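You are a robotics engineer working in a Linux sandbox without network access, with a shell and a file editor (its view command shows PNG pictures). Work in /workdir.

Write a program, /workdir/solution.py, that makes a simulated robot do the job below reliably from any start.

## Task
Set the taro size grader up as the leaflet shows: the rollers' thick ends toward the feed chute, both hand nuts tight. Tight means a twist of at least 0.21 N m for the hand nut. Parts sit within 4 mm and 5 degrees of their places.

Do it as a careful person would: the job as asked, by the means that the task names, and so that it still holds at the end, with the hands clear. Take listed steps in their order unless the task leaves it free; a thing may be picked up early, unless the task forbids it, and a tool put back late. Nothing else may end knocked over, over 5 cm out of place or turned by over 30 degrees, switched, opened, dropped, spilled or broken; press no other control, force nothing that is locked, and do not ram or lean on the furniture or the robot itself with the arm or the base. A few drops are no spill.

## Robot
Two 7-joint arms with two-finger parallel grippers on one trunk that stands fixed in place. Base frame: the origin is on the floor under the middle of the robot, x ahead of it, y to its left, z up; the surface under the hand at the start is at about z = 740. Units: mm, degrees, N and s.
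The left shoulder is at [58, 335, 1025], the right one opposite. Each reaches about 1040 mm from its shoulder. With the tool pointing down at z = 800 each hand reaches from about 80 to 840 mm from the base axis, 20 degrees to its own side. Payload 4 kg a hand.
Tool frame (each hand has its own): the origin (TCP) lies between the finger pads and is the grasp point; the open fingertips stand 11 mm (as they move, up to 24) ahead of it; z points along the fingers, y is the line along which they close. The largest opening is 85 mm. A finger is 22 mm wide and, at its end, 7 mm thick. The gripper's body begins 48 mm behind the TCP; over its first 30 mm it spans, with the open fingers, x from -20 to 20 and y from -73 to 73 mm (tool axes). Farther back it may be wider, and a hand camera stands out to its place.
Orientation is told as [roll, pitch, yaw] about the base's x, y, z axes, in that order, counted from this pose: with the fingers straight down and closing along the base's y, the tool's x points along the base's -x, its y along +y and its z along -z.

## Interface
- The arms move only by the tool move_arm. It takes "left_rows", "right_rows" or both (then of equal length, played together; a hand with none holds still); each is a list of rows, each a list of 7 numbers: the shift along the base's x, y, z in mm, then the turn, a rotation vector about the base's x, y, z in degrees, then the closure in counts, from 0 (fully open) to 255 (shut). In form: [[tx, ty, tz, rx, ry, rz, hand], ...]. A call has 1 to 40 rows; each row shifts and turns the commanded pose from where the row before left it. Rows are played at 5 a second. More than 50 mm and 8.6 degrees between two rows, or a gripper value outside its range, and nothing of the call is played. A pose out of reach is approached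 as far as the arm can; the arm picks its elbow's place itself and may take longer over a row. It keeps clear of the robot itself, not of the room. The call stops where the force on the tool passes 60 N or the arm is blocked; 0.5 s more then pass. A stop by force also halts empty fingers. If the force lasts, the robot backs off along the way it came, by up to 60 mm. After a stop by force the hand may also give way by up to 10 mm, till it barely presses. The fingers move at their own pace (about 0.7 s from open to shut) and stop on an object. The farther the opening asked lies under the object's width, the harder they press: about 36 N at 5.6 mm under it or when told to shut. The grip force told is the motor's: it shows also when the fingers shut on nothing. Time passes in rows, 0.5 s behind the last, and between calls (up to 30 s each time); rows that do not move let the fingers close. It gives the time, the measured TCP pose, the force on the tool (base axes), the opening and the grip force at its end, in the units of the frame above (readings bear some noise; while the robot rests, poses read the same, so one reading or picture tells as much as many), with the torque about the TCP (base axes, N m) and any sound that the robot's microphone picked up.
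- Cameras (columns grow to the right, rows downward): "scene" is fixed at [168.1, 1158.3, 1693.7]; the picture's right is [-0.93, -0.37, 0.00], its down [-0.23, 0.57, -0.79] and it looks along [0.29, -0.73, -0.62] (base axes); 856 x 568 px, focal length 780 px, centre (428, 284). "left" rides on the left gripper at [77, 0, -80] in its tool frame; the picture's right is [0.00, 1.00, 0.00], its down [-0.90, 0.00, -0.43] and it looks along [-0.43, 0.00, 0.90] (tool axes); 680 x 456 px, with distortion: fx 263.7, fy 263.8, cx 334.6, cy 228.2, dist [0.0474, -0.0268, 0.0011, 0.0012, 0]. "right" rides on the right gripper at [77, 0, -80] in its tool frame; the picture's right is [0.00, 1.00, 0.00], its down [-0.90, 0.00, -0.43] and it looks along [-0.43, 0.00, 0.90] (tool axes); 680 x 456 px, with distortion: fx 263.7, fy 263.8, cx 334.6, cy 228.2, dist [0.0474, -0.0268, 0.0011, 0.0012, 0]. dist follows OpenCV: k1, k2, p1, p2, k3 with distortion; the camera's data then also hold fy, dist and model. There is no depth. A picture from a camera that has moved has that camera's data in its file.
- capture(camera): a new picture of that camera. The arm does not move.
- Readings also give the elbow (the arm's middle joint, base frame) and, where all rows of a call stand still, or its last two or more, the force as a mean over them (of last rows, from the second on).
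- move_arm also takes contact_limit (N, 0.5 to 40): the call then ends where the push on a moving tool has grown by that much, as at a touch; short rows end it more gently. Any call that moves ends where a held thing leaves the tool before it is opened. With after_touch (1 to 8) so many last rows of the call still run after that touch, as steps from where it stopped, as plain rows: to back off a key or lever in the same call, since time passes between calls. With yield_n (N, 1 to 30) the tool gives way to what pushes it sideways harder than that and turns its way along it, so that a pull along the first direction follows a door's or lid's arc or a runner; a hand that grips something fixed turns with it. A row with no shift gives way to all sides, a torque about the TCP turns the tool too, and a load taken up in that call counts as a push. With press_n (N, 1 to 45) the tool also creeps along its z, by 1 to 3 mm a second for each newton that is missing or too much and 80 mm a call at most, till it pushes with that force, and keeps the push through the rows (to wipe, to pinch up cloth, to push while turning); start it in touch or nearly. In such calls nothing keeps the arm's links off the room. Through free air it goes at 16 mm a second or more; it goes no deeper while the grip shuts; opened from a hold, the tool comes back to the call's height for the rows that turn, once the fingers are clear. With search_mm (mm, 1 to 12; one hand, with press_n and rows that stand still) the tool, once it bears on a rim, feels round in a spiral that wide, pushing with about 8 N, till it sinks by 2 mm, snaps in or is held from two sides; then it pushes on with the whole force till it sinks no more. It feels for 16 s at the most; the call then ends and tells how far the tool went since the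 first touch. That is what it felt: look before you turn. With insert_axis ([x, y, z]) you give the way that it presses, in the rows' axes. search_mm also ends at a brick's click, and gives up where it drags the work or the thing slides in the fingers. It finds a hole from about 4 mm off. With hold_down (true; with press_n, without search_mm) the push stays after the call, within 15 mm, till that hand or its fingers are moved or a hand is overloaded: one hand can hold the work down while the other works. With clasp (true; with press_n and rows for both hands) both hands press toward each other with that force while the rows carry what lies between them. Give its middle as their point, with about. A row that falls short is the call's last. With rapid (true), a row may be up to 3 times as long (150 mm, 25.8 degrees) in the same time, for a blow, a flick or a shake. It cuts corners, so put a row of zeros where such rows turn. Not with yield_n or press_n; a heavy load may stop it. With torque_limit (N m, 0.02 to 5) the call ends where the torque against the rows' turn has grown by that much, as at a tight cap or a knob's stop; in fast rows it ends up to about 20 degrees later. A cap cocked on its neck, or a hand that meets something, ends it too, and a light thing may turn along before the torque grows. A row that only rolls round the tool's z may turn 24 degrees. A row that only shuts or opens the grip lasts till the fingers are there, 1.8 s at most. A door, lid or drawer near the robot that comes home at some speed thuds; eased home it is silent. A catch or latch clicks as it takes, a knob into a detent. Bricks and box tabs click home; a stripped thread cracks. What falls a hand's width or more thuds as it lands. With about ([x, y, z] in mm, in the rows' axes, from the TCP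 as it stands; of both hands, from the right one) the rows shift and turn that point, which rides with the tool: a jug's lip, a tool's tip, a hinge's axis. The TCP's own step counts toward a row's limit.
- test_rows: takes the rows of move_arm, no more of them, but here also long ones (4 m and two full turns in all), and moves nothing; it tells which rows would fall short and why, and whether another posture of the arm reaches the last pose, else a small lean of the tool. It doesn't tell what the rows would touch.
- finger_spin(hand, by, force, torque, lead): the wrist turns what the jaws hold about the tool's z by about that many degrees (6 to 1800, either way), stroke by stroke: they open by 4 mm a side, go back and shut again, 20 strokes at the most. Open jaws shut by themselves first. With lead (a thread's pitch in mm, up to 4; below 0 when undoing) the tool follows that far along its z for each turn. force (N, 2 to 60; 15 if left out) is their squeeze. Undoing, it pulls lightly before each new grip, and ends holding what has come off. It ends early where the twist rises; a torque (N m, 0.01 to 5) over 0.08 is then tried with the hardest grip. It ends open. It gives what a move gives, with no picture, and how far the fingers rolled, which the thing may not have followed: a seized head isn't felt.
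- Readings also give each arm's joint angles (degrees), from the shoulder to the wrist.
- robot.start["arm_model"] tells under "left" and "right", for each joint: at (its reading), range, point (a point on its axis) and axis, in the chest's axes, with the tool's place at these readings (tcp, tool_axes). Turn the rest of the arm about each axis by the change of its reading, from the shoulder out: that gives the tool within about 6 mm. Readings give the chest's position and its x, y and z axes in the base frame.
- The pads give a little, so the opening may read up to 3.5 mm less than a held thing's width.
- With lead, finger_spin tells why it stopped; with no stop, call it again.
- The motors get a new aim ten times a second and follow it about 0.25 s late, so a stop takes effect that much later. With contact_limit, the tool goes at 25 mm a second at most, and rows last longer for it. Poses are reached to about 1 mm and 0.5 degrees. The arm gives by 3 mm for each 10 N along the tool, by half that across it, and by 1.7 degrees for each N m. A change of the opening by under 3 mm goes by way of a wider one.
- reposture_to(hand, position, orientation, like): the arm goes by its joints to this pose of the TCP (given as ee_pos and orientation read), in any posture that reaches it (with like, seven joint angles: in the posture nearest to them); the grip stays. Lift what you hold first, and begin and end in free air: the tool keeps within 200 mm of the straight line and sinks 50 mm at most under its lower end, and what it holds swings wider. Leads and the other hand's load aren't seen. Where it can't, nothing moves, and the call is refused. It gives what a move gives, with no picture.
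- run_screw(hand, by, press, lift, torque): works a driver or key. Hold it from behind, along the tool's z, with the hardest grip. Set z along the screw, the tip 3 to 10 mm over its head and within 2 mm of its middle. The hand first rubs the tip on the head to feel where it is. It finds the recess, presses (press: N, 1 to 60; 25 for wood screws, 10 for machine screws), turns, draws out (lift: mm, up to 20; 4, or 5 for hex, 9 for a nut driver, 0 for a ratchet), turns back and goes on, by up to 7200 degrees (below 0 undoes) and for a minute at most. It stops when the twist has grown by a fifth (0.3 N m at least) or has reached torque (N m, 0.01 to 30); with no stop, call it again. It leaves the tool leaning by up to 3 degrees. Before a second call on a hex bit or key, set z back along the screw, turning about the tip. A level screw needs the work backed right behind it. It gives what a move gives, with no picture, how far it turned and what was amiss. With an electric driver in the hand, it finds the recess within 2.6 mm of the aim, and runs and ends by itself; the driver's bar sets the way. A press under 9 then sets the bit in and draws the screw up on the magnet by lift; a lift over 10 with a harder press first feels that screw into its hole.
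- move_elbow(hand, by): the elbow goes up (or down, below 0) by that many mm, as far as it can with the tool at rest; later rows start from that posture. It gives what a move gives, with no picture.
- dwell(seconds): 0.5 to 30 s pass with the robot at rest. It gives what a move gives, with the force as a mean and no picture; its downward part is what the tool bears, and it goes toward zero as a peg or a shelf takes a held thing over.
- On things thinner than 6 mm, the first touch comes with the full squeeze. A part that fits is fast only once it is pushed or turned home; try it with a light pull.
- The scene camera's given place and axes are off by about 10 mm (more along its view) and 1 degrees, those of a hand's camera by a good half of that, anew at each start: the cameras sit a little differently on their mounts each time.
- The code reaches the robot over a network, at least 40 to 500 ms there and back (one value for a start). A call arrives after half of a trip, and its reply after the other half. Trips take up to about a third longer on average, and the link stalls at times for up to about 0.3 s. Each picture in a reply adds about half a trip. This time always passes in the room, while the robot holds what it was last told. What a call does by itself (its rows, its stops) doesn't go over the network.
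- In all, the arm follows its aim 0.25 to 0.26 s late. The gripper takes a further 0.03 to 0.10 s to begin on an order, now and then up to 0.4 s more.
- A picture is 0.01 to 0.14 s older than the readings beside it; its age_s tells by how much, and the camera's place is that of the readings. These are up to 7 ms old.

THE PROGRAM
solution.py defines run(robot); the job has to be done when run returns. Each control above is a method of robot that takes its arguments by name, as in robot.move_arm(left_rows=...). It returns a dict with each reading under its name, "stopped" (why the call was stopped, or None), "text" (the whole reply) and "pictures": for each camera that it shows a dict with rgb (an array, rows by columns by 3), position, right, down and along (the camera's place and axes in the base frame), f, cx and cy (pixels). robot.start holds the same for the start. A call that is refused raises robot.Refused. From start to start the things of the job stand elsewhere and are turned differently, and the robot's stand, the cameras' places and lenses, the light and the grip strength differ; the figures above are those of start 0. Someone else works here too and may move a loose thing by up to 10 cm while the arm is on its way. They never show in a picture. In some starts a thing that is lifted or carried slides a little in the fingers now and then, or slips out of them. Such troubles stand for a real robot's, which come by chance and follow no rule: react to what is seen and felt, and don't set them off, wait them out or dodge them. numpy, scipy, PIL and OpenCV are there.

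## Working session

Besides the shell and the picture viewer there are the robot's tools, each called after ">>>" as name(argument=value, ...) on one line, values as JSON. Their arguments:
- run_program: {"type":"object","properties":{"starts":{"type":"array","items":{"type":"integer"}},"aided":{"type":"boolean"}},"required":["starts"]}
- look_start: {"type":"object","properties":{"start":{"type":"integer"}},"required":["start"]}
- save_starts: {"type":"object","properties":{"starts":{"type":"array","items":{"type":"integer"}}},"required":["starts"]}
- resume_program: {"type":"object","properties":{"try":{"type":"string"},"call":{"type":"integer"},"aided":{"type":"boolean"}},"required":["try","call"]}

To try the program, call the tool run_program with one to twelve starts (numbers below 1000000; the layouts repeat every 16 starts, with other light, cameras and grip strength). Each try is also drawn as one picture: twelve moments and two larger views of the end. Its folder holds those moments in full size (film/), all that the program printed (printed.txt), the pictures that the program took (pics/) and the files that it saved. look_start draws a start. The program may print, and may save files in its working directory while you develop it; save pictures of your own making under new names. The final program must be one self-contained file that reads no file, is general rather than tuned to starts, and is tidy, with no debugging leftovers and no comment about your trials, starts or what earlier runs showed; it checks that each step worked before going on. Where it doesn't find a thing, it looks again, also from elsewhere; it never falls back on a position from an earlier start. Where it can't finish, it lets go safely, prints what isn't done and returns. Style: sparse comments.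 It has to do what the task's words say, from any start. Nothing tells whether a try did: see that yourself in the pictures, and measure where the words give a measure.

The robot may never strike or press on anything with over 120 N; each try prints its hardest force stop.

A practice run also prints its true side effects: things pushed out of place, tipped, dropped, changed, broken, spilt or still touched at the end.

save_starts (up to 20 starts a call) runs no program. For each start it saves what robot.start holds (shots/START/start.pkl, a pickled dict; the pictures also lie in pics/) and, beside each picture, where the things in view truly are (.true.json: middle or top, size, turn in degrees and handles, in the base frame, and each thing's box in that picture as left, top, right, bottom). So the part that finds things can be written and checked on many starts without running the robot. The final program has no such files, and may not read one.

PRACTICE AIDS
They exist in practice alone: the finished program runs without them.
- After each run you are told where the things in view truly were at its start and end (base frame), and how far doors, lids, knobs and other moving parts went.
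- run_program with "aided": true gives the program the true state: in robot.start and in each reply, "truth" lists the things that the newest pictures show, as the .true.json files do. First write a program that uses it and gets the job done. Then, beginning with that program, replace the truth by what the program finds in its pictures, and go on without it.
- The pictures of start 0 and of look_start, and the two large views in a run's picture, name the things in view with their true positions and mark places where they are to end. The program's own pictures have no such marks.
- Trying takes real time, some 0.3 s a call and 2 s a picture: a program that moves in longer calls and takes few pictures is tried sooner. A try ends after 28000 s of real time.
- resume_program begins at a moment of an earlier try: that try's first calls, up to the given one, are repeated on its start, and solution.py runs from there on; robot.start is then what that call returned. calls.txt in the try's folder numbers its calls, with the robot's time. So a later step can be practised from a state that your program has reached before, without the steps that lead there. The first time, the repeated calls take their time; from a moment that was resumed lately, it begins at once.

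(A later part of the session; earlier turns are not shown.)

```bash
cd /workdir; wc -l src/*.py; cat dev/build.sh; cat src/a_geometry.py src/b_models.py
```

```text
   188 src/a_geometry.py
   111 src/b_models.py
   258 src/c_vision.py
   187 src/d_search.py
   205 src/e_arm.py
   148 src/f_parts.py
   221 src/g_scene.py
   308 src/h_plan.py
   398 src/i_job.py
     5 src/y_run.py
  2029 total
#!/bin/bash
# usage: build.sh [extra files...]  -> solution.py
cd /workdir; cat src/[a-y]_*.py "$@" > solution.py; python3 -m py_compile solution.py && wc -l solution.py
"""Sets up the taro size grader: cups, rollers, keeper bars, hand nuts, feed chute.

Lengths are in mm and angles in degrees. Poses are 4 x 4 matrices in the base frame.
"""
import itertools
from collections import namedtuple
from functools import cached_property, lru_cache

import cv2
import numpy as np
from numpy.linalg import inv, norm
from scipy.ndimage import map_coordinates
from scipy.spatial.transform import Rotation

X, Y, Z = np.eye(3)
HANDS = ("left", "right")
TABLE = 740.0


# ---------------------------------------------------------------- geometry

def twist(v):
    T = np.eye(4)
    T[:3, :3] = Rotation.from_rotvec(v[3:6], degrees=True).as_matrix()
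    T[:3, 3] = v[:3]
    return T


def untwist(T):
    return np.r_[T[:3, 3], Rotation.from_matrix(T[:3, :3]).as_rotvec(degrees=True)]


def at(x=0.0, y=0.0, z=0.0, yaw=0.0):
    return twist(np.array([x, y, z, 0, 0, yaw], float))


def turn(axis, angle):
    return twist(np.r_[0, 0, 0, np.asarray(axis, float) * angle])


def moved(T, shift):
    return at(*shift) @ T


def spun(T, axis, angle, centre=None):
    centre = T[:3, 3] if centre is None else centre
    return at(*centre) @ turn(axis, angle) @ at(*-centre) @ T


def carry(T, points):
    return points @ T[:3, :3].T + T[:3, 3]


def unit(v):
    return v / np.maximum(norm(v, axis=-1, keepdims=True), 1e-9)


def wrap(angle):
    return (angle + 180) % 360 - 180


def heading(v):
    return np.degrees(np.arctan2(v[1], v[0]))


def angle_between(a, b):
    return np.degrees(np.arccos(np.clip(unit(a) @ unit(b), -1, 1)))


def rectangle(x0, x1, y0, y1):
    return np.array([(x0, y0), (x1, y0), (x1, y1), (x0, y1)], float)


def circle(radius, x=0.0, y=0.0, sides=24):
    a = np.linspace(0, 2 * np.pi, sides, endpoint=False)
    return np.c_[np.cos(a), np.sin(a)] * radius * (1 + 3.3 / sides ** 2) + (x, y)


def rounded(half_x, half_y, radius):
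    points = []
    for k, (sx, sy) in enumerate([(1, 1), (-1, 1), (-1, -1), (1, -1)]):
        a = np.radians(90 * k + np.array([0, 30, 60, 90]))
        points.append(np.c_[np.cos(a), np.sin(a)] * radius + (sx * (half_x - radius), sy * (half_y - radius)))
    return np.vstack(points)


def level(outline, z):
    return np.c_[outline, np.full(len(outline), float(z))]


def along_line(a, b, spacing):
    count = min(max(1, round(norm(b - a) / spacing)), 100)
    return a + np.outer((np.arange(count) + 0.5) / count, b - a)


class Prism:
    """A convex solid between two outlines."""

    def __init__(self, outline, z0, z1, pose=np.eye(4), top=None, drawn=True, colour=None):
        low = carry(pose, level(outline, z0))
        high = carry(pose, level(outline if top is None else top, z1))
        self.corners = np.vstack([low, high])
        self.drawn, self.colour = drawn, colour
        sides = unit(np.cross(np.roll(low, -1, 0) - low, high - low))
        self.normals = np.vstack([sides, -pose[:3, 2], pose[:3, 2]])
        self.offsets = (self.normals @ self.corners.T).max(1)
        self.edges = []
        for i in range(len(low)):
            j = (i + 1) % len(low)
            self.edges += [(low[i], low[j], sides[i], self.normals[-2]),
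                           (high[i], high[j], sides[i], self.normals[-1]),
                           (low[j], high[j], sides[i], sides[j])]

    def distance(self, points):
        return (points @ self.normals.T - self.offsets).max(-1)

    def depth(self, eye, rays):
        """How far each ray runs before it meets the solid."""
        rate = rays @ self.normals.T
        crossing = (self.offsets - self.normals @ eye) / np.where(abs(rate) < 1e-9, 1e-9, rate)
        enter, leave = np.where(rate < 0, crossing, 0).max(1), np.where(rate < 0, np.inf, crossing).min(1)
        return np.where(enter < leave, enter, np.inf)

    def hides(self, points, eye):
        start = points @ self.normals.T - self.offsets + 0.15
        end = eye @ self.normals.T - self.offsets + 0.15
        crossing = start / np.where(abs(start - end) < 1e-9, 1e-9, start - end)
        enter = np.where(start > 0, np.where(end < 0, crossing, 2), 0).max(1)
        leave = np.where((start <= 0) & (end > 0), crossing, 1).min(1)
        return enter < leave


def box(x0, x1, y0, y1, z0, z1, **options):
    return Prism(rectangle(x0, x1, y0, y1), z0, z1, **options)


class Model:
    """Solids and painted outlines, with sample points along their edges.

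    A hollow thing is given the shell that the fingers can meet.
    """

    def __init__(self, solids, marks=(), spacing=3.0, shell=None):
        self.solids, self.shell, self.colour_name = solids, shell or solids, solids[0].colour
        self.corners = np.vstack([s.corners for s in solids])
        self.low, self.high = self.corners.min(0), self.corners.max(0)
        self.centre = (self.low + self.high) / 2
        self.radius = norm(self.corners - self.centre, axis=1).max()
        self.frame = np.vstack([along_line(a, b, 5) for s in self.shell for a, b, *_ in s.edges])
        lines = [(*edge, s.colour, False) for s in solids if s.drawn for edge in s.edges]
        for outline, normal, colour in marks:
            for a, b in zip(outline, np.roll(outline, -1, 0)):
                lines.append((a, b, normal, unit(np.cross(b - a, normal)), colour, True))
        rows = [(point, unit(b - a), first, second, colour or "", painted)
                for a, b, first, second, colour, painted in lines for point in along_line(a, b, spacing)]
        if rows:
            points, along, first, second, colour, painted = map(np.array, zip(*rows))
            smooth = (first * second).sum(1) > 0.8
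            filled = sum(np.min([s.distance(points + 0.2 * (i * first + j * second)) for s in solids], axis=0) < 0
                         for i in (-1, 1) for j in (-1, 1))
            keep = painted | smooth | (filled % 2 == 1)
            self.points, self.along, self.first, self.second = (a[keep] for a in (points, along, first, second))
            self.colour, self.painted, self.smooth = colour[keep], painted[keep], smooth[keep]

    def clearance(self, points, enough):
        near = points[((points > self.low - enough) & (points < self.high + enough)).all(1)]
        if not len(near):
            return enough
        return min(enough, *(s.distance(near).min() for s in self.shell))

    def hides(self, points, eye):
        near = norm(np.cross(unit(points - eye), self.centre - eye), axis=1) < self.radius
        if near.any():
            near[near] = np.any([solid.hides(points[near], eye) for solid in self.solids], axis=0)
        return near


def gap(model, pose, others, enough=25.0):
    """The least distance from a model to others, given as (model, pose); at most enough."""
    for other, other_pose in others:
        relative = inv(other_pose) @ pose
        corners = carry(relative, model.corners)
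        if (corners.min(0) < other.high + enough).all() and (corners.max(0) > other.low - enough).all():
            enough = other.clearance(carry(relative, model.frame), max(enough, 0))
            enough = min(enough, model.clearance(carry(inv(relative), other.frame), max(enough, 0)))
            if enough < 0:
                break
    return enough


# ---------------------------------------------------------------- the grader, its parts and the hand

GRADES = ("red", "orange", "yellow", "green")
BAY_PITCH, BAY_FLOOR, LABEL_ROW = 85.0, 5.0, -75.5
PLATE_MIDDLE, PLATE_TOP = 179.0, 125.3
SLOT, SLOT_DEPTH, STUD, STUD_LENGTH = 35.0, 12.0, 70.0, 21.0
TRAY_MIDDLE, TRAY_FLOOR = 248.3, 137.0
SIDEWAYS = turn(Z, 90) @ turn(X, 90)


def bay(grade):
    return (GRADES.index(grade) - 1.5) * BAY_PITCH


def tray_walls(half_x, half_y, wall, z0, z1, **options):
    return [box(-half_x, wall - half_x, -half_y, half_y, z0, z1, **options),
            box(half_x - wall, half_x, -half_y, half_y, z0, z1, **options),
            box(-half_x, half_x, half_y - wall, half_y, z0, z1, **options),
            box(-half_x, half_x, -half_y, wall - half_y, z0, z1, **options)]


def grader_model():
    """Origin on the table amid the bays; x away from the labels, y toward the chute."""
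    floor, top, notch = BAY_FLOOR, PLATE_TOP, PLATE_TOP - SLOT_DEPTH
    solids = [box(-85, 85, -188, 295.3, 0, floor)]
    for side in (-1, 1):
        plate = at(y=side * PLATE_MIDDLE)
        solids += [box(-85, 85, -9, 9, floor, notch, pose=plate),
                   box(-85, -40.8, -9, 9, notch, top, pose=plate),
                   box(-29.2, 29.2, -9, 9, notch, top, pose=plate),
                   box(40.8, 85, -9, 9, notch, top, pose=plate),
                   Prism(circle(3.8, -STUD, sides=12), top, top + STUD_LENGTH, plate),
                   Prism(circle(3.8, STUD, sides=12), top, top + 11, plate),
                   box(-1.4, 1.4, -170, 170, floor, floor + 6.5, pose=at(x=side * 63.3), drawn=False)]
    solids += [box(-62, 62, y - 1.5, y + 1.5, floor, floor + 4.5, drawn=False) for y in (-BAY_PITCH, 0, BAY_PITCH)]
    tray = at(0, TRAY_MIDDLE, TRAY_FLOOR)
    solids += [box(-47.5, 47.5, -48.4, 48.4, -6, 0, pose=tray), *tray_walls(47.5, 48.4, 2.75, 0, 6.6, pose=tray)]
    solids += [box(-45, 45, y, y + 13, floor, TRAY_FLOOR - 6, drawn=False) for y in (205, 259)]
    labels = [(level(rectangle(-8.5, 8.5, -35, 35) + (LABEL_ROW, bay(g)), floor + 0.3), Z, g) for g in GRADES]
    return Model(solids, labels, spacing=4)


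def cup_model(colour):
    body = Prism(rounded(58, 38.4, 5), 0, 56, top=rounded(58.5, 38.5, 5.7), colour=colour)
    shell = [box(-58.5, 58.5, -38.5, 38.5, 0, 3), *tray_walls(58.5, 38.5, 2.5, 0, 56)]
    return Model([body], [(level(rounded(56.2, 36.2, 4), 56), Z, None)], shell=shell)


def roller_model():
    """Origin amid the axis; y toward the thick end."""
    lying = turn(X, -90)
    steps = [Prism(circle(8 + 4 * k), 83.7 * (k - 2), 83.7 * (k - 1), lying, colour="blue") for k in range(4)]
    shell = [Prism(circle(8 + 4 * k, sides=8), 83.7 * (k - 2), 83.7 * (k - 1), lying) for k in range(4)]
    shaft = Prism(circle(5, sides=12), -189.5, 189.5, lying)
    return Model(steps + [shaft], shell=shell + [shaft])


def bar_model():
    holes = [(level(circle(4.9, x, sides=16)[::side], 5 + 5 * side), side * Z, None)
             for x in (-STUD, STUD) for side in (1, -1)]
    return Model([box(-85, 85, -9, 9, 0, 10, colour="black")], holes, spacing=2)


def nut_model():
    solids = [Prism(circle(15.2), 5, 19, colour="red"), Prism(circle(9, sides=12), 0, 5, drawn=False)]
    holes = [(level(circle(4.5, sides=16), 19), Z, None), (level(circle(4.5, sides=16)[::-1], 0), -Z, None)]
    return Model(solids, holes, spacing=2)


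def chute_model():
    """Open toward -y."""
    slope = np.array([(-43.2, 0), (40.2, 0), (40.2, 23.7), (-43.2, 9)])
    return Model(tray_walls(42.3, 43.2, 3, 0, 52, colour="grey")[:3]
                 + [Prism(slope, -39.3, 39.3, SIDEWAYS, colour="grey")])


CARD = at(z=3) @ turn(Y, 28)
GRADER = grader_model()
LEAFLET = Model([box(0, 3, -210, 210, 0, 294, pose=CARD), box(0, 192, -210, 210, 0, 2),
                 box(100, 104, -170, 170, 0, 185, drawn=False)], spacing=6)
ROLLER_REST = Model([box(-55, 55, y - 5, y + 5, 0, 33, drawn=False) for y in (-177, 177)]
                    + [box(-12, 12, -177, 177, 0, 9, drawn=False)])
WALL = Model([box(0, 500, -2000, 2000, 0, 1500, drawn=False)])


def fingertip(opening):
    return np.sqrt(57.0 ** 2 - (opening / 2 - 5) ** 2) - 33.0


def fingers(opening):
    """The fingers and their linkage, in the tool's frame."""
    tip, pad = fingertip(opening), opening / 2
    solids = [box(-20, 20, -24, 24, -104, -49, drawn=False)]
    for side in (1, -1):
        pose = turn(Z, 90 - 90 * side)
        links = np.array([(pad, tip - 39), (0.2 * pad + 4, -90), (70, -75 - 0.6 * pad), (68 + 0.1 * pad, -66),
                          (pad + 33, tip - 49), (pad + 28, tip - 44), (pad + 13, tip - 39)], np.float32)
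        solids += [box(-11, 11, pad, pad + 7, tip - 39, tip, pose=pose, drawn=False),
                   box(-8, 8, pad + 7, pad + 13, tip - 39, tip - 7, pose=pose, drawn=False),
                   Prism(cv2.convexHull(links)[:, 0], -16, 16, pose @ SIDEWAYS, drawn=False)]
    return solids


@lru_cache(None)
def hand_model(opening):
    return Model(fingers(opening) + [Prism(circle(39, sides=8), -260, -103, drawn=False),
                                     box(-55, -30, -18, 18, -123, -84, drawn=False),
                                     box(36, 100, -18, 18, -128, -78, drawn=False),
                                     box(35, 77, -47, 47, -170, -140, drawn=False)])
```

```bash
cd /workdir; cat src/e_arm.py src/f_parts.py
```

```text
# ---------------------------------------------------------------- the arms

DOWN = turn(Y, 180)
UPPER_ARM, FOREARM, WRIST = 421.0, 314.5, 309.5
LONGEST_SPAN, SHORTEST_SPAN = 718.0, 265.0
HAND_SPACE = Model([box(-80, 120, -100, 100, -WRIST - 70, 35, drawn=False)])
FOREARM_SPACE = Model([box(-80, 80, -80, 80, -70, FOREARM + 70, drawn=False)])
SHOULDER_SPACE = Model([Prism(circle(120, sides=12), -290, UPPER_ARM + 70, drawn=False)])
FELL_SHORT = "the arm fell short"


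def pointing(position, yaw, lean=(0.0, 0.0)):
    """A tool pose: fingers down, turned by yaw, then leant by a level rotation vector."""
    return twist(np.r_[position, lean, 0]) @ at(yaw=yaw) @ DOWN


def yaw_and_lean(T):
    lean = unit(np.cross(-Z, T[:3, 2])) * angle_between(-Z, T[:3, 2])
    return heading((turn(lean, -1) @ T @ DOWN)[:3, 0]), lean[:2]


def glide(start, end, extra_yaw=0.0, step=45.0, turn_step=7.5):
    """Poses from after start up to end, along a straight line."""
    (yaw0, lean0), (yaw1, lean1) = yaw_and_lean(start), yaw_and_lean(end)
    shift, swing = end[:3, 3] - start[:3, 3], wrap(yaw1 - yaw0) + extra_yaw
    count = int(max(norm(shift) / step, np.hypot(swing, norm(lean1 - lean0)) / turn_step)) + 1
    return [pointing(start[:3, 3] + s * shift, yaw0 + s * swing, lean0 + s * (lean1 - lean0))
            for s in np.arange(1, count + 1) / count]


def closure_for(opening):
    return float(np.interp(opening, [0, 7.8, 18.5, 35.2, 52.4, 68.4, 85.3], [255, 230, 200, 150, 100, 50, 0]))


Posture = namedtuple("Posture", "elbow wrist span bend slack roll")


class Arm:
    def __init__(self, robot, hand):
        self.robot, self.hand, self.neighbour, self.unreached = robot, hand, [], []
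        self.side = 1 if hand == "left" else -1
        start = robot.start
        self.shoulder = np.add(start["chest position"], start["arm_model"][hand]["point"][1])
        self.parking = pointing((350, self.side * 400, 1000), 180)
        self.mount, self.bias, self.closure, self.doubt = np.zeros(7), np.zeros(3), 0.0, 0.0
        self.read(start)
        self.view(start)

    def read(self, reply, aim=None, length=0.0):
        """Takes in the readings, and weighs them against the aim: a long move lands less exactly than a short one."""
        value = lambda name: np.array(reply[f"{self.hand}_{name}"], float)
        self.pose = at(*value("ee_pos") + self.bias)
        self.pose[:3, :3] = Rotation.from_euler("xyz", value("orientation"), degrees=True).as_matrix() @ DOWN[:3, :3]
        self.opening, self.force, self.elbow = float(value("grip_width")), value("ft_force"), value("elbow")
        self.roll, self.flipped = 180 - self.side * value("joint angles")[6], value("joint angles")[5] < 0
        miss = None if aim is None else untwist(inv(self.pose) @ aim)
        if miss is None or norm(miss) > 4 + 0.03 * length:
            self.aim, self.doubt = self.pose, 0.6
        elif length > 0:
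            scatter, self.doubt = (0.35 + 0.012 * length) ** 2, self.doubt + 0.03 + (0.001 * length) ** 2
            kept = scatter / (scatter + self.doubt)
            self.aim, self.doubt = self.pose @ twist(miss * kept), self.doubt * kept
        return reply

    def view(self, reply):
        view = View(reply["pictures"][self.hand], self.mount, self.opening)
        correction = view.tool[:3, 3] - self.pose[:3, 3]
        self.bias, self.pose, self.aim = self.bias + correction, view.tool, moved(self.aim, correction)
        return view

    def look(self):
        return self.view(self.robot.capture(camera=self.hand))

    def posture(self, T):
        """The arm with its elbow up.

        Slack is how much farther out the tool can lean before the wrist flips; roll is 0 in the last joint's gap.
        """
        wrist = T[:3, 3] - WRIST * T[:3, 2]
        span, line = norm(wrist - self.shoulder), unit(wrist - self.shoulder)
        along = (UPPER_ARM ** 2 - FOREARM ** 2 + span ** 2) / (2 * span)
        elbow = self.shoulder + along * line + unit(Z - line * line[2]) * np.sqrt(max(UPPER_ARM ** 2 - along ** 2, 0))
        back = unit(elbow - wrist) @ T[:3, :3]
        upright = np.array([-Z, unit(line * (1, 1, 0))])
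        slack = heading(upright @ (wrist - elbow)) - heading(upright @ T[:3, 2])
        return Posture(elbow, wrist, span, np.degrees(np.arccos(-back[2])), slack, heading(back) % 360)

    def strain(self, T, lift=0.0):
        """How awkward a pose is, and the way up from it; infinite where it is out of reach."""
        low, high, lean = self.posture(T), self.posture(moved(T, (0, 0, lift))), angle_between(T[:3, 2], -Z)
        span, roll = max(low.span, high.span), max(abs(low.roll - 180), abs(high.roll - 180))
        across = -self.side * T[1, 3]
        if (span > LONGEST_SPAN or low.span < SHORTEST_SPAN or high.bend > 108 or low.slack < 10
                or roll > 152 or lean > 55 or across > 280):
            return np.inf
        excesses = lean / 25, (span - 680) / 25, (roll - 110) / 30, (across - 120) / 100, (22 - low.slack) / 10
        return sum(max(excess, 0) ** 2 for excess in excesses)

    def misgivings(self, T):
        """An extra cost for poses like those that the arm has failed to get to."""
        wrist = carry(T, -WRIST * Z)
        failures = sum(norm(wrist - carry(other, -WRIST * Z)) < 70 for other in self.unreached)
        return 10 * failures if failures < 2 else np.inf

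    def within_reach(self, T):
        """The pose, leant out or in as far as it takes to reach it."""
        for _ in range(50):
            posture = self.posture(T)
            lean = int(posture.span > LONGEST_SPAN + 2) - int(posture.slack < 8)
            if not lean:
                break
            T = spun(T, unit(np.cross(T[:3, 3] - self.shoulder, Z)), lean)
        return T

    def rolls(self, poses):
        return np.unwrap([self.roll] + [self.posture(T).roll for T in poses], period=360)[1:]

    def sweep(self, start, end):
        """A glide that turns the way the last joint allows."""
        return glide(start, end, -360 * (self.rolls(glide(start, end))[-1] // 360))

    def play(self, poses, opening=None, rest=2, **options):
        """Moves through the poses. Returns why it was stopped, or None."""
        if opening is not None:
            self.closure = closure_for(opening)
        poses = [self.aim] + [T for a, b in zip([self.aim, *poses], poses) for T in glide(a, b, 0, 49, 8.4)]
        poses += poses[-1:] * rest
        for k in range(0, len(poses) - 1, 40):
            stretch, rows = poses[k:k + 41], []
            for a, b in zip(stretch, stretch[1:]):
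                swing = Rotation.from_matrix(b[:3, :3] @ a[:3, :3].T).as_rotvec(degrees=True)
                rows.append(np.r_[b[:3, 3] - a[:3, 3], swing, self.closure].round(3).tolist())
            reply = self.robot.move_arm(**{f"{self.hand}_rows": rows}, **options)
            length = norm(np.array(rows)[:, :6], axis=1).sum()
            self.read(reply, None if reply["stopped"] or "press_n" in options else stretch[-1], length)
            if reply["stopped"]:
                return reply["stopped"]
            if "out of reach" in reply["text"] and norm(untwist(inv(self.pose) @ stretch[-1])) > 6 + 0.02 * length:
                return FELL_SHORT
        return None

    def feel(self, goal, step=5.0, limit=6.0):
        """Goes straight to the goal, slowly, and stops at a touch."""
        return self.play(glide(self.aim, goal, step=step, turn_step=1.5), contact_limit=limit)

    def settle(self, goal, tolerance, reach=30.0):
        """Nudges the hand until all within this reach of it is over its place."""
        for _ in range(8):
            miss = untwist(self.pose @ inv(goal) @ at(*goal[:3, 3])) - np.r_[goal[:3, 3], 0, 0, 0]
            if norm(miss[:2]) + reach * np.radians(abs(miss[5])) < tolerance and norm(miss[2:5]) < 1.5:
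                break
            stopped = self.play([moved(goal, (0, 0, 0.2 * (norm(self.aim - goal) < 0.15)))], contact_limit=6)
            if stopped:
                return stopped
        return None

    def press(self, force, height, **options):
        """Creeps straight down with a light push, until it meets something or is well below this height."""
        while self.pose[2, 3] > height - 2.5:
            before = self.pose[2, 3]
            rows = int(np.clip(4 + 3.6 * (before - height + 1) / force, 6, 40))
            stopped = self.play([], rest=rows, press_n=force, insert_axis=[0, 0, -1], **options)
            if stopped or before - self.pose[2, 3] < 0.17 * force * (rows - 3):
                return stopped
        return None

    def holds(self, width):
        return abs(self.opening - width) < min(4, 0.6 * width)

    def unwind(self):
        """Goes to the parking place by its joints, into the usual posture."""
        angles = Rotation.from_matrix((self.parking @ DOWN)[:3, :3]).as_euler("xyz", degrees=True)
        self.read(self.robot.reposture_to(hand=self.hand, position=self.parking[:3, 3].tolist(),
                                          orientation=angles.tolist(), like=[0, 0, 0, 110, 0, 70, 0]))

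    def body(self):
        """The arm at its parking place, as obstacles for the other one."""
        elbow, wrist, *_ = self.posture(self.parking)
        swing = Rotation.align_vectors([elbow - wrist], [Z])[0].as_rotvec(degrees=True)
        return [(HAND_SPACE, self.parking), (FOREARM_SPACE, twist(np.r_[wrist, swing])),
                (SHOULDER_SPACE, at(*self.shoulder))]

    def raise_elbow(self):
        for _ in range(3):
            before, top = self.elbow, self.posture(self.pose).elbow
            if norm(before - top) < 55:
                return
            self.read(self.robot.move_elbow(hand=self.hand, by=200), self.aim, 400)
            if norm(self.elbow - before) < 10:
                return

    def travel(self, poses, opening=None, most_turn=90):
        """Plays a long path in stretches, since the elbow swings aside as the hand turns."""
        while poses:
            rolls = self.rolls(poses)
            count = max(2, (np.cumsum(abs(np.diff(rolls, prepend=rolls[0]))) <= most_turn).sum())
            count = len(poses) if len(poses) - count < 2 else count
            stretch, poses = poses[:count], poses[count:]
            stopped = self.play(stretch, opening, rest=0 if poses else 2)
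            if stopped:
                return stopped
            self.raise_elbow()
        return None


# ---------------------------------------------------------------- how the parts are held and where they belong

# tool: the tool's pose in the part's frame while it holds it; taking: the same before the fingers shut.
Grasp = namedtuple("Grasp", "tool taking width opening cost")
# rescues: grasps that only serve to move it out of an awkward place; alike: turns that leave it looking the same;
# rests: the ways it usually lies; stands: the ways it may be put on the bench, the upright one first;
# mistaken: poses easily taken for the right one; marks: points that tell where it is;
# entry: its height over its seat when it could first touch; play: how exactly it has to be aimed.
Kind = namedtuple("Kind", "name model grasps rescues alike rests stands mistaken marks entry play")
TILTS = np.arange(-45, 46, 7.5)
SAME = np.eye(4)
QUARTERS = [turn(Z, a) for a in (0, 90, 180, 270)]


def grasps_at(point, closing, width, inset, cost=0.0, tilts=TILTS, gaps=(10, 5), lowest=-np.inf):
    """Grasps with the point this far behind the fingertips, which close along the given heading."""
    found = []
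    for flip, tilt, spare in itertools.product((0, 180), tilts, gaps):
        tool = pointing(point, closing - 90 + flip) @ turn(Y, tilt) @ at(z=inset - fingertip(width))
        tips = carry(tool, np.array([(x, 0, fingertip(width)) for x in (-10, 10)]))
        tool = moved(tool, (0, 0, max(lowest - tips[:, 2].min(), 0)))
        found.append(Grasp(tool, tool, width, round(width + 2 * spare), cost + (tilt / 60) ** 2))
    return found


def transformed(T, grasps):
    return [grasp._replace(tool=T @ grasp.tool, taking=T @ grasp.taking) for grasp in grasps]


def skewed(grasp, angle):
    """The grasp with the hand leant sideways; a light part turns to the pads as they shut."""
    tool = moved(grasp.tool, Z * (np.sin(np.radians(abs(angle))) * (grasp.opening / 2 + 7) - 1))
    tips = at(z=fingertip(grasp.width))
    return grasp._replace(tool=tool, taking=tool @ tips @ turn(X, angle) @ inv(tips), cost=grasp.cost + abs(angle))


def grounded(model, T):
    return moved(T, -Z * carry(T, model.corners)[:, 2].min())


def on_sides(model, sides):
    """The ways in which a box lies with one of these sides up; each is given as a turn from +y."""
    return [grounded(model, turn(X, 90) @ inv(side)) for side in sides]


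def depth_grasps(model, sides):
    """Grasps from the bottom to the rim of an open box that lies with one of these sides up."""
    found = []
    for lying, x in itertools.product(on_sides(model, sides), (0, -25, 25)):
        corners = carry(lying, model.corners)
        point = (x, -model.centre[2], corners[:, 2].max() - 8)
        found += transformed(inv(lying), grasps_at(point, 90, model.high[2], 8, 2 + abs(x) / 50, TILTS[::3], (7,)))
    return found


def cup_kind(colour):
    grasps = [g for along in (0, -14, 14)
              for g in grasps_at((-57.3, along, 44), 0, 2.5, 12, abs(along) / 30)
              + grasps_at((57.3, along, 44), 0, 2.5, 12, 0.5 + abs(along) / 30)
              + grasps_at((2 * along, -37.3, 44), 90, 2.5, 12, abs(along) / 30)
              + grasps_at((2 * along, 37.3, 44), 90, 2.5, 12, abs(along) / 30)]
    model, around = cup_model(colour), np.arange(-157.5, 181, 22.5)
    rescues = [g for x in (-35, 0, 35) for g in grasps_at((x, 0, 28), 90, 77, 3, 3, around, (4,))]
    rescues = [g._replace(cost=3 + abs(g.tool[0, 3]) / 50) for g in rescues if g.tool[0, 2] * g.tool[0, 3] < 1]
    rescues += depth_grasps(model, QUARTERS[:2])
    stands = [SAME, *on_sides(model, QUARTERS[:2]), grounded(model, turn(X, 180))]
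    return Kind(f"{colour} cup", model, grasps, rescues, QUARTERS[::2], [SAME], stands, QUARTERS[:2],
                level(rectangle(-58, 58, -38, 38), 56), 7, 0.9)


def roller_kind():
    upright, lying = grasps_at((0, 48, 0), 0, 32, 12, tilts=(0,)), at(z=16) @ turn(X, 2.74)
    grasps = [g for angle in TILTS for g in transformed(turn(Y, angle), upright)]
    rescues = [g for y in (48, 28, 66) for g in grasps_at((0, y, 0), 0, 32, 12, 3 + abs(y - 48) / 4, TILTS[2:-2:2], (5,))]
    return Kind("roller", roller_model(), grasps, rescues, [turn(Y, a) for a in np.arange(0, 360, 7.5)],
                [at(z=30.5), lying], [lying], [SAME, at(y=-20), at(y=20)], np.outer((-180, 180), Y), 12, 0.6)


def bar_kind():
    model, places = bar_model(), ((-STUD, 0), (0, 1), (STUD, 3))
    grasps = [g for x, cost in places for g in grasps_at((x, 0, 0), 90, 18, 0, cost, TILTS[2:-2], (8, 5), 2)]
    edgeways = at(0, 9, 5) @ turn(X, 90)
    rescues = [rescue for x in (0, -35, -STUD) for rescue in
               [skewed(g, a) for g in grasps_at((x, 0, 0), 90, 18, 0, 0, TILTS[2:-2:2], (5,), 2) for a in (-14, -7, 7, 14)]
               + grasps_at((x, 0, 0), 90, 18, 0, 3, (-60, -45, -20, 0, 20, 45, 60), (5,), 2)
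               + transformed(edgeways, grasps_at((x, 0, 10), 90, 10, 0, 3, TILTS[2:-2:2], (6,), 10.5))]
    alike = [spin @ flip for spin in QUARTERS[::2] for flip in (SAME, at(z=10) @ turn(X, 180))]
    return Kind("keeper bar", model, grasps, rescues, alike, [SAME], [SAME, grounded(model, turn(X, -50))],
                [SAME, at(x=-18), at(x=18)], np.outer((-STUD, STUD), X) + 5 * Z, STUD_LENGTH, 0.5)


def nut_kind():
    model = nut_model()
    grasps = [g for a in range(0, 180, 30) for g in grasps_at((0, 0, 13), a, 31, 8, 0, TILTS[::2], (8, 5), 5)
              + grasps_at((0, 0, 13), a, 31, 4, 2, TILTS[::2], (6,), 9)]
    rescues = grasps_at((0, 0, 12), 90, 31, 5, 3, (-90, 90), (5,)) + grasps_at((0, 0, 7), 90, 31, 3.5, 0, (-135, 135), (5,))
    return Kind("hand nut", model, grasps, rescues, [turn(Z, a) for a in range(0, 360, 15)], [SAME],
                [SAME, grounded(model, turn(Y, 90))], [SAME], np.outer((5, 19), Z), STUD_LENGTH - 10, 0.4)


def chute_kind():
    grasps = grasps_at((0, 41.7, 42), 90, 3, 10, 0.3, lowest=28)
    grasps += [g for side in (-1, 1) for y in (5, -15) for g in grasps_at((side * 40.8, y, 41), 0, 3, 11, lowest=24)]
    model = chute_model()
    rescues = [g for side in (-1, 1) for g in grasps_at((side * 40.8, -36, 36), 0, 3, 8, 3, (-90, 90))]
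    rescues = [g for g in rescues if g.tool[1, 2] > 0] + depth_grasps(model, [QUARTERS[k] for k in (0, 1, 3)])
    return Kind("feed chute", model, grasps, rescues, [SAME], [SAME], [SAME, *on_sides(model, QUARTERS)], QUARTERS,
                level(rectangle(-42, 42, -43, 43), 52), 7, 0.8)


CUPS, ROLLER, BAR, NUT, CHUTE = [cup_kind(g) for g in GRADES], roller_kind(), bar_kind(), nut_kind(), chute_kind()

# The leaflet's steps: the kind of part, and its place in the grader's frame.
STEPS = [
    [(kind, at(0, bay(grade), BAY_FLOOR + 1)) for kind, grade in zip(CUPS, GRADES)],
    [(ROLLER, at(x, 0, PLATE_TOP - SLOT_DEPTH + 5)) for x in (SLOT, -SLOT)],
    [(BAR, at(0, y, PLATE_TOP)) for y in (PLATE_MIDDLE, -PLATE_MIDDLE)],
    [(NUT, at(-STUD, y, PLATE_TOP + 10)) for y in (PLATE_MIDDLE, -PLATE_MIDDLE)],
    [(CHUTE, at(0, TRAY_MIDDLE, TRAY_FLOOR))],
]


class Part:
    def __init__(self, kind, goal):
        self.kind, self.model, self.goal = kind, kind.model, goal
        self.pose, self.last_pose = None, goal
        self.fitted, self.sought, self.failed = False, False, []
        self.finger_room = 2.0

    def centre(self):
        return carry(self.last_pose if self.pose is None else self.pose, self.model.centre)

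    def shift_to(self, pose):
        return norm(carry(self.pose, self.kind.marks) - carry(pose, self.kind.marks), axis=1).max()

    def lose(self):
        self.pose, self.last_pose, self.fitted = None, self.pose, False

    def lies_flat(self):
        """Whether it is known to rest level, at a known height."""
        return any(abs((self.pose @ alike)[2] - rest[2] - (0, 0, 0, TABLE)).max() < 1e-3
                   for rest in self.kind.rests for alike in self.kind.alike)

    def reluctance(self, arm, grasp):
        """An extra cost for grasps like those that have failed."""
        return sum(4 for hand, tool in self.failed if hand == arm.hand and norm(untwist(inv(tool) @ grasp.tool)) < 25)
```

```bash
cd /workdir; cat src/g_scene.py; cat src/y_run.py
```

```text
# ---------------------------------------------------------------- what stands where

SURE, FAIR = 0.8, 0.52
COARSE, FINE = (16, 10, 6, 4, 2.5, 2), (4, 2.5, 2, 2)
AS_BOLTED = np.array([0.5, 0.5, 0.3, 0.01, 0.01, 0.08])
HELD_FAST = np.array([0.25, 0.3, 0.25, 0.3, 0.3, 0.3])
SLID = np.array([6, 0.4, 6, 0.8, 8, 0.8])
SLIDES = ([(x, z, 0) for z in (0, 5, 10, 15) for x in (0, 6, -6)]
          + [(0, z, angle) for angle in (7, -7, 15, -15, 28, -28) for z in (0, 8)])
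SET_DOWN = np.array([5, 5, 3, 3, 3, 5.0])
SEATED = np.array([1.5, 1.5, 1, 1, 1, 1.0])
Rating = namedtuple("Rating", "score pose")


def better(first, second):
    return second if second.score > first.score else first


class Setback(Exception):
    """A step did not work out and has to be planned anew."""


class Surprise(Setback):
    """Things have been moved."""


class DeadEnd(Setback):
    """There is nothing to try, unless a new look shows more."""


class Scene:
    def __init__(self, graders):
        """Each arm sees the grader at a slightly different place."""
        grader = graders["left"] @ twist(untwist(inv(graders["left"]) @ graders["right"]) / 2)
        self.graders, self.grader, self.limits = graders, grader, None
        self.sights, self.walls, self.rest, self.doubted = [(GRADER, grader)], [], [], []
        self.steps = [[Part(kind, grader @ goal) for kind, goal in step] for step in STEPS]
        self.parts = [part for step in self.steps for part in step]

    def blockers(self, without=None):
        return self.sights + [(p.model, p.pose) for p in self.parts if p is not without and p.pose is not None]

    def obstacles(self, without=None):
        return self.blockers(without) + self.rest + self.walls

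    def fixtures(self):
        return self.sights + self.rest + self.walls

    def goal_for(self, part, hand):
        return self.graders[hand] @ inv(self.grader) @ part.goal

    def missing(self):
        return [part for part in self.parts if part.pose is None]

    def in_seat_of(self, part):
        """The loose parts that lie where this one belongs."""
        return [other for other in self.parts if other is not part and other.pose is not None and not other.fitted
                and min(gap(part.model, moved(part.goal, z * Z), [(other.model, other.pose)], 2) for z in (0, 15, 30)) < 1]

    def find_surroundings(self, views):
        leaflet = find_leaflet(best_views(LEAFLET, self.grader @ at(x=130), views, [], 6), self.grader)
        if leaflet is not None:
            self.sights = [(GRADER, self.grader), (LEAFLET, leaflet)]
        self.limits = find_bench(views, self.grader, self.sights)
        self.walls = [(WALL, self.grader @ at(x=self.limits[1, 0])),
                      (WALL, self.grader @ at(y=self.limits[0, 1], yaw=-90))]
        return leaflet is not None

    def rate(self, part, pose, views, spread, reaches, most_views=3):
        """Fits the part near this pose; gives how well it agrees with the pictures, and the pose."""
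        blockers = self.blockers(part)
        views = best_views(part.model, pose, views, blockers, most_views)
        found = fit(part.model, pose, views, spread, reaches, blockers)
        if part.kind is NUT:
            found = found._replace(pose=found.pose @ at(yaw=untwist(inv(found.pose) @ pose)[5]))
        contrast = colour_contrast(part.model, found.pose, views, blockers)
        trace('  rate', part.kind.name, len(reaches), untwist(found.pose), 'm %.2f w %.2f c %.2f n %d' % (found.match, found.weakest, contrast, found.count), 'delta', untwist(inv(pose) @ found.pose))
        return Rating((found.match + found.weakest + contrast) / 3 * (found.count > 15), found.pose)

    def measure(self, part, guesses, views, spread=ON_TABLE):
        """The best fit of the part from these guesses."""
        best, views = Rating(0, guesses[0]), best_views(part.model, guesses[0], views, self.blockers(part))
        for guess in guesses:
            if best.score < SURE:
                best = better(best, self.rate(part, guess, views, spread, COARSE))
        for guess in [guesses[0]] + [moved(best.pose, 3 * side) for side in (X, -X, Y, -Y)]:
            if 0.3 < best.score < SURE:
                best = better(best, self.rate(part, guess, views, spread, FINE))
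        return best

    def confirm(self, part, view):
        """Measures a part anew, and loses track of loose ones that are gone. Tells whether all is as it was."""
        guesses = [part.pose @ slip for slip in part.kind.mistaken] if part.lies_flat() else [part.pose]
        found = self.measure(part, guesses, [view], ON_TABLE if part.lies_flat() else SEATED)
        gone = [other for other in self.parts if other is not part and self.has_gone(other, view)]
        shift = part.shift_to(found.pose)
        if found.score > FAIR:
            part.pose = found.pose
        elif self.found_there_again(part):
            shift = 0
        else:
            gone.append(part)
        for other in gone:
            other.lose()
        return shift < 6 and not gone

    def found_there_again(self, part):
        """Whether the part was missed at this very place before, and yet was then seen there from other sides."""
        others = [place for place in self.doubted if norm(place - part.centre()) > 4]
        again = len(others) < len(self.doubted)
        self.doubted = others if again else others + [part.centre()]
        return again

    def has_gone(self, part, view):
        if part.fitted or part.pose is None:
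            return False
        outline = view.silhouette(part.model.solids, part.pose)
        shown = outline * view.unhidden(self.blockers(part))
        if shown.sum() < max(300, 0.6 * outline.sum()):
            return False
        share = view.likeness(part.model.colour_name)[shown > 0].mean()
        trace('  there', part.kind.name, '%.2f' % share, shown.sum())
        return share < 0.2 and not self.found_there_again(part)

    def verify(self, part, views):
        """Tells whether a part sits in its place; else notes where it is, if it is near."""
        close = self.rate(part, part.pose, views, SEATED, FINE)
        if close.score < SURE:
            loose = self.rate(part, part.pose, views, SET_DOWN, COARSE)
            close = loose if loose.score > close.score + 0.05 else close
        if close.score < 0.45:
            part.lose()
            return False
        shift, part.pose = part.shift_to(close.pose), part.pose if part.shift_to(close.pose) < 3.5 else close.pose
        trace('VERIFY', part.kind.name, '%.2f %.1f' % (close.score, shift))
        return shift < 3.5

    def seat(self, part, hand, view):
        """The part's place as this hand sees it from close by."""
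        found = fit(GRADER, self.graders[hand], [view], AS_BOLTED, (3, 2, 2), self.blockers()[1:], at(*part.goal[:3, 3]))
        trace('   local grader', (found.pose @ inv(self.grader) @ part.goal - part.goal)[:3, 3], 'prior', (self.graders[hand] @ inv(self.grader) @ part.goal - part.goal)[:3, 3], found.match, found.count)
        return (found.pose if found.match > 0.5 else self.graders[hand]) @ inv(self.grader) @ part.goal

    def in_hand(self, part, view, pads):
        """Where a held part is: it can slide between the pads and turn about the line between them."""
        blockers = self.blockers(part)
        fast = fit(part.model, part.pose, [view], HELD_FAST, (3, 2, 2), blockers, pads, judged=SLID)
        trace('  fast', part.kind.name, untwist(inv(part.pose) @ fast.pose), 'm %.2f w %.2f n %d c %.2f' % fast[1:])

        def merit(found):
            shown = min(1, (found.count + 1) / (0.75 * fast.count + 1))
            return (found.closeness + found.weakest / 2) * shown - part.shift_to(found.pose) / 250

        best, to_beat = fast, merit(fast) + 0.05
        for x, z, angle in SLIDES:
            if to_beat < 1.3:
                guess = pads @ twist(np.array([x, 0, z, 0, angle, 0])) @ inv(pads) @ part.pose
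                slid = fit(part.model, guess, [view], SLID, (6, 4, 3, 2, 2), blockers, pads)
                if merit(slid) > to_beat:
                    best, to_beat = slid, merit(slid)
        if best is not fast: trace('  slid', part.kind.name, untwist(inv(part.pose) @ best.pose), 'm %.2f w %.2f n %d c %.2f' % best[1:])
        return best.pose if best.match > 0.5 else None

    def find_lying(self, part, rest, views):
        model, blockers = part.model, self.blockers()
        for guess in footprints(model, rest, views, [view.unhidden(blockers) for view in views], self.grader, self.limits):
            if gap(model, guess, blockers, 0) > -6:
                found = self.measure(part, [guess @ slip for slip in part.kind.mistaken], views)
                if found.score > FAIR and gap(model, found.pose, blockers, 0) > -4:
                    return found
        return Rating(0, None)

    def find_tumbled(self, part, views, around):
        """Looks for a part that has fallen over or lies on other things."""
        def tried_before(pose):
            marks = [carry(pose @ alike, part.kind.marks) for alike in part.kind.alike]
            return any(norm(marks - carry(other, part.kind.marks), axis=2).max(1).min() < 6
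                       and max((inv(other) @ pose @ alike)[2, 2] for alike in part.kind.alike) > 0.9 for other in tried)

        best, tried, model, blockers = Rating(0, None), [], part.model, self.blockers()
        spread = np.r_[FREE[:3], np.sqrt((model.high - model.low) ** 2 @ (1 - np.eye(3))) / 20]
        for guess in tumbled_poses(model, views, blockers, around):
            if len(tried) < 14 and best.score < SURE and not tried_before(guess):
                tried.append(guess)
                rough = fit(model, guess, best_views(model, guess, views, blockers, 4), spread, COARSE[:4], blockers,
                            guess @ at(*model.centre))
                found = self.rate(part, rough.pose, views, FREE, FINE, 4)
                room = gap(model, found.pose, blockers, carry(found.pose, model.corners)[:, 2].min() - TABLE)
                if room > -4 and gap(model, found.pose, self.rest, room) < 5:
                    best = better(best, found)
        return best

    def search(self, views, around=None):
        """Looks for the parts whose place is not known; round the given point, however they lie."""
        for part in sorted(self.missing(), key=lambda p: (p.kind is BAR) + 2 * (p.kind is NUT)):
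            best, enough = Rating(0, None), FAIR if around is None else SURE
            for rest in part.kind.rests:
                best = best if best.score > enough else better(best, self.find_lying(part, rest, views))
            if around is not None and best.score < SURE:
                near = part.last_pose[2, 3] > TABLE + 3 and part.last_pose is not part.goal
                tumbled = self.measure(part, [part.last_pose, part.goal], views, SET_DOWN) if near else best
                tumbled = tumbled if tumbled.score > SURE else better(tumbled, self.find_tumbled(part, views, around))
                best = tumbled if tumbled.score > best.score + 0.06 else best
            part.pose = best.pose if best.score > FAIR else None
        rollers = [part.pose for part in self.parts if part.kind is ROLLER and part.pose is not None]
        if len(rollers) == 2 and all(abs(T[2] - ROLLER.rests[0][2] - (0, 0, 0, TABLE)).max() < 0.01 for T in rollers):
            self.rest = [(ROLLER_REST, at(*sum(rollers)[:2, 3] / 2, TABLE, heading(rollers[0][:, 0])))]

    def way_up(self, part):
        """The direction in which a part comes free of what is round it."""
        if any(norm(carry(p.goal, p.model.centre) - part.centre()) < 30 for p in self.parts if p.kind is part.kind):
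            return Z
        obstacles = self.blockers(part)

        def room(direction):
            return min(gap(part.model, moved(part.pose, direction * s), obstacles, 1) for s in (8, 16, 30, 50, 80, 120))

        slanting = [unit(carry(at(yaw=yaw), X * slope) + Z) for slope in (0.6, 2) for yaw in range(0, 360, 45)]
        return Z if room(Z) > 0 else max([Z] + slanting, key=room)


def run(robot):
    undone = Job(robot).work()
    print("Not done: " + ", ".join(undone) if undone else "The grader is set up.")
```

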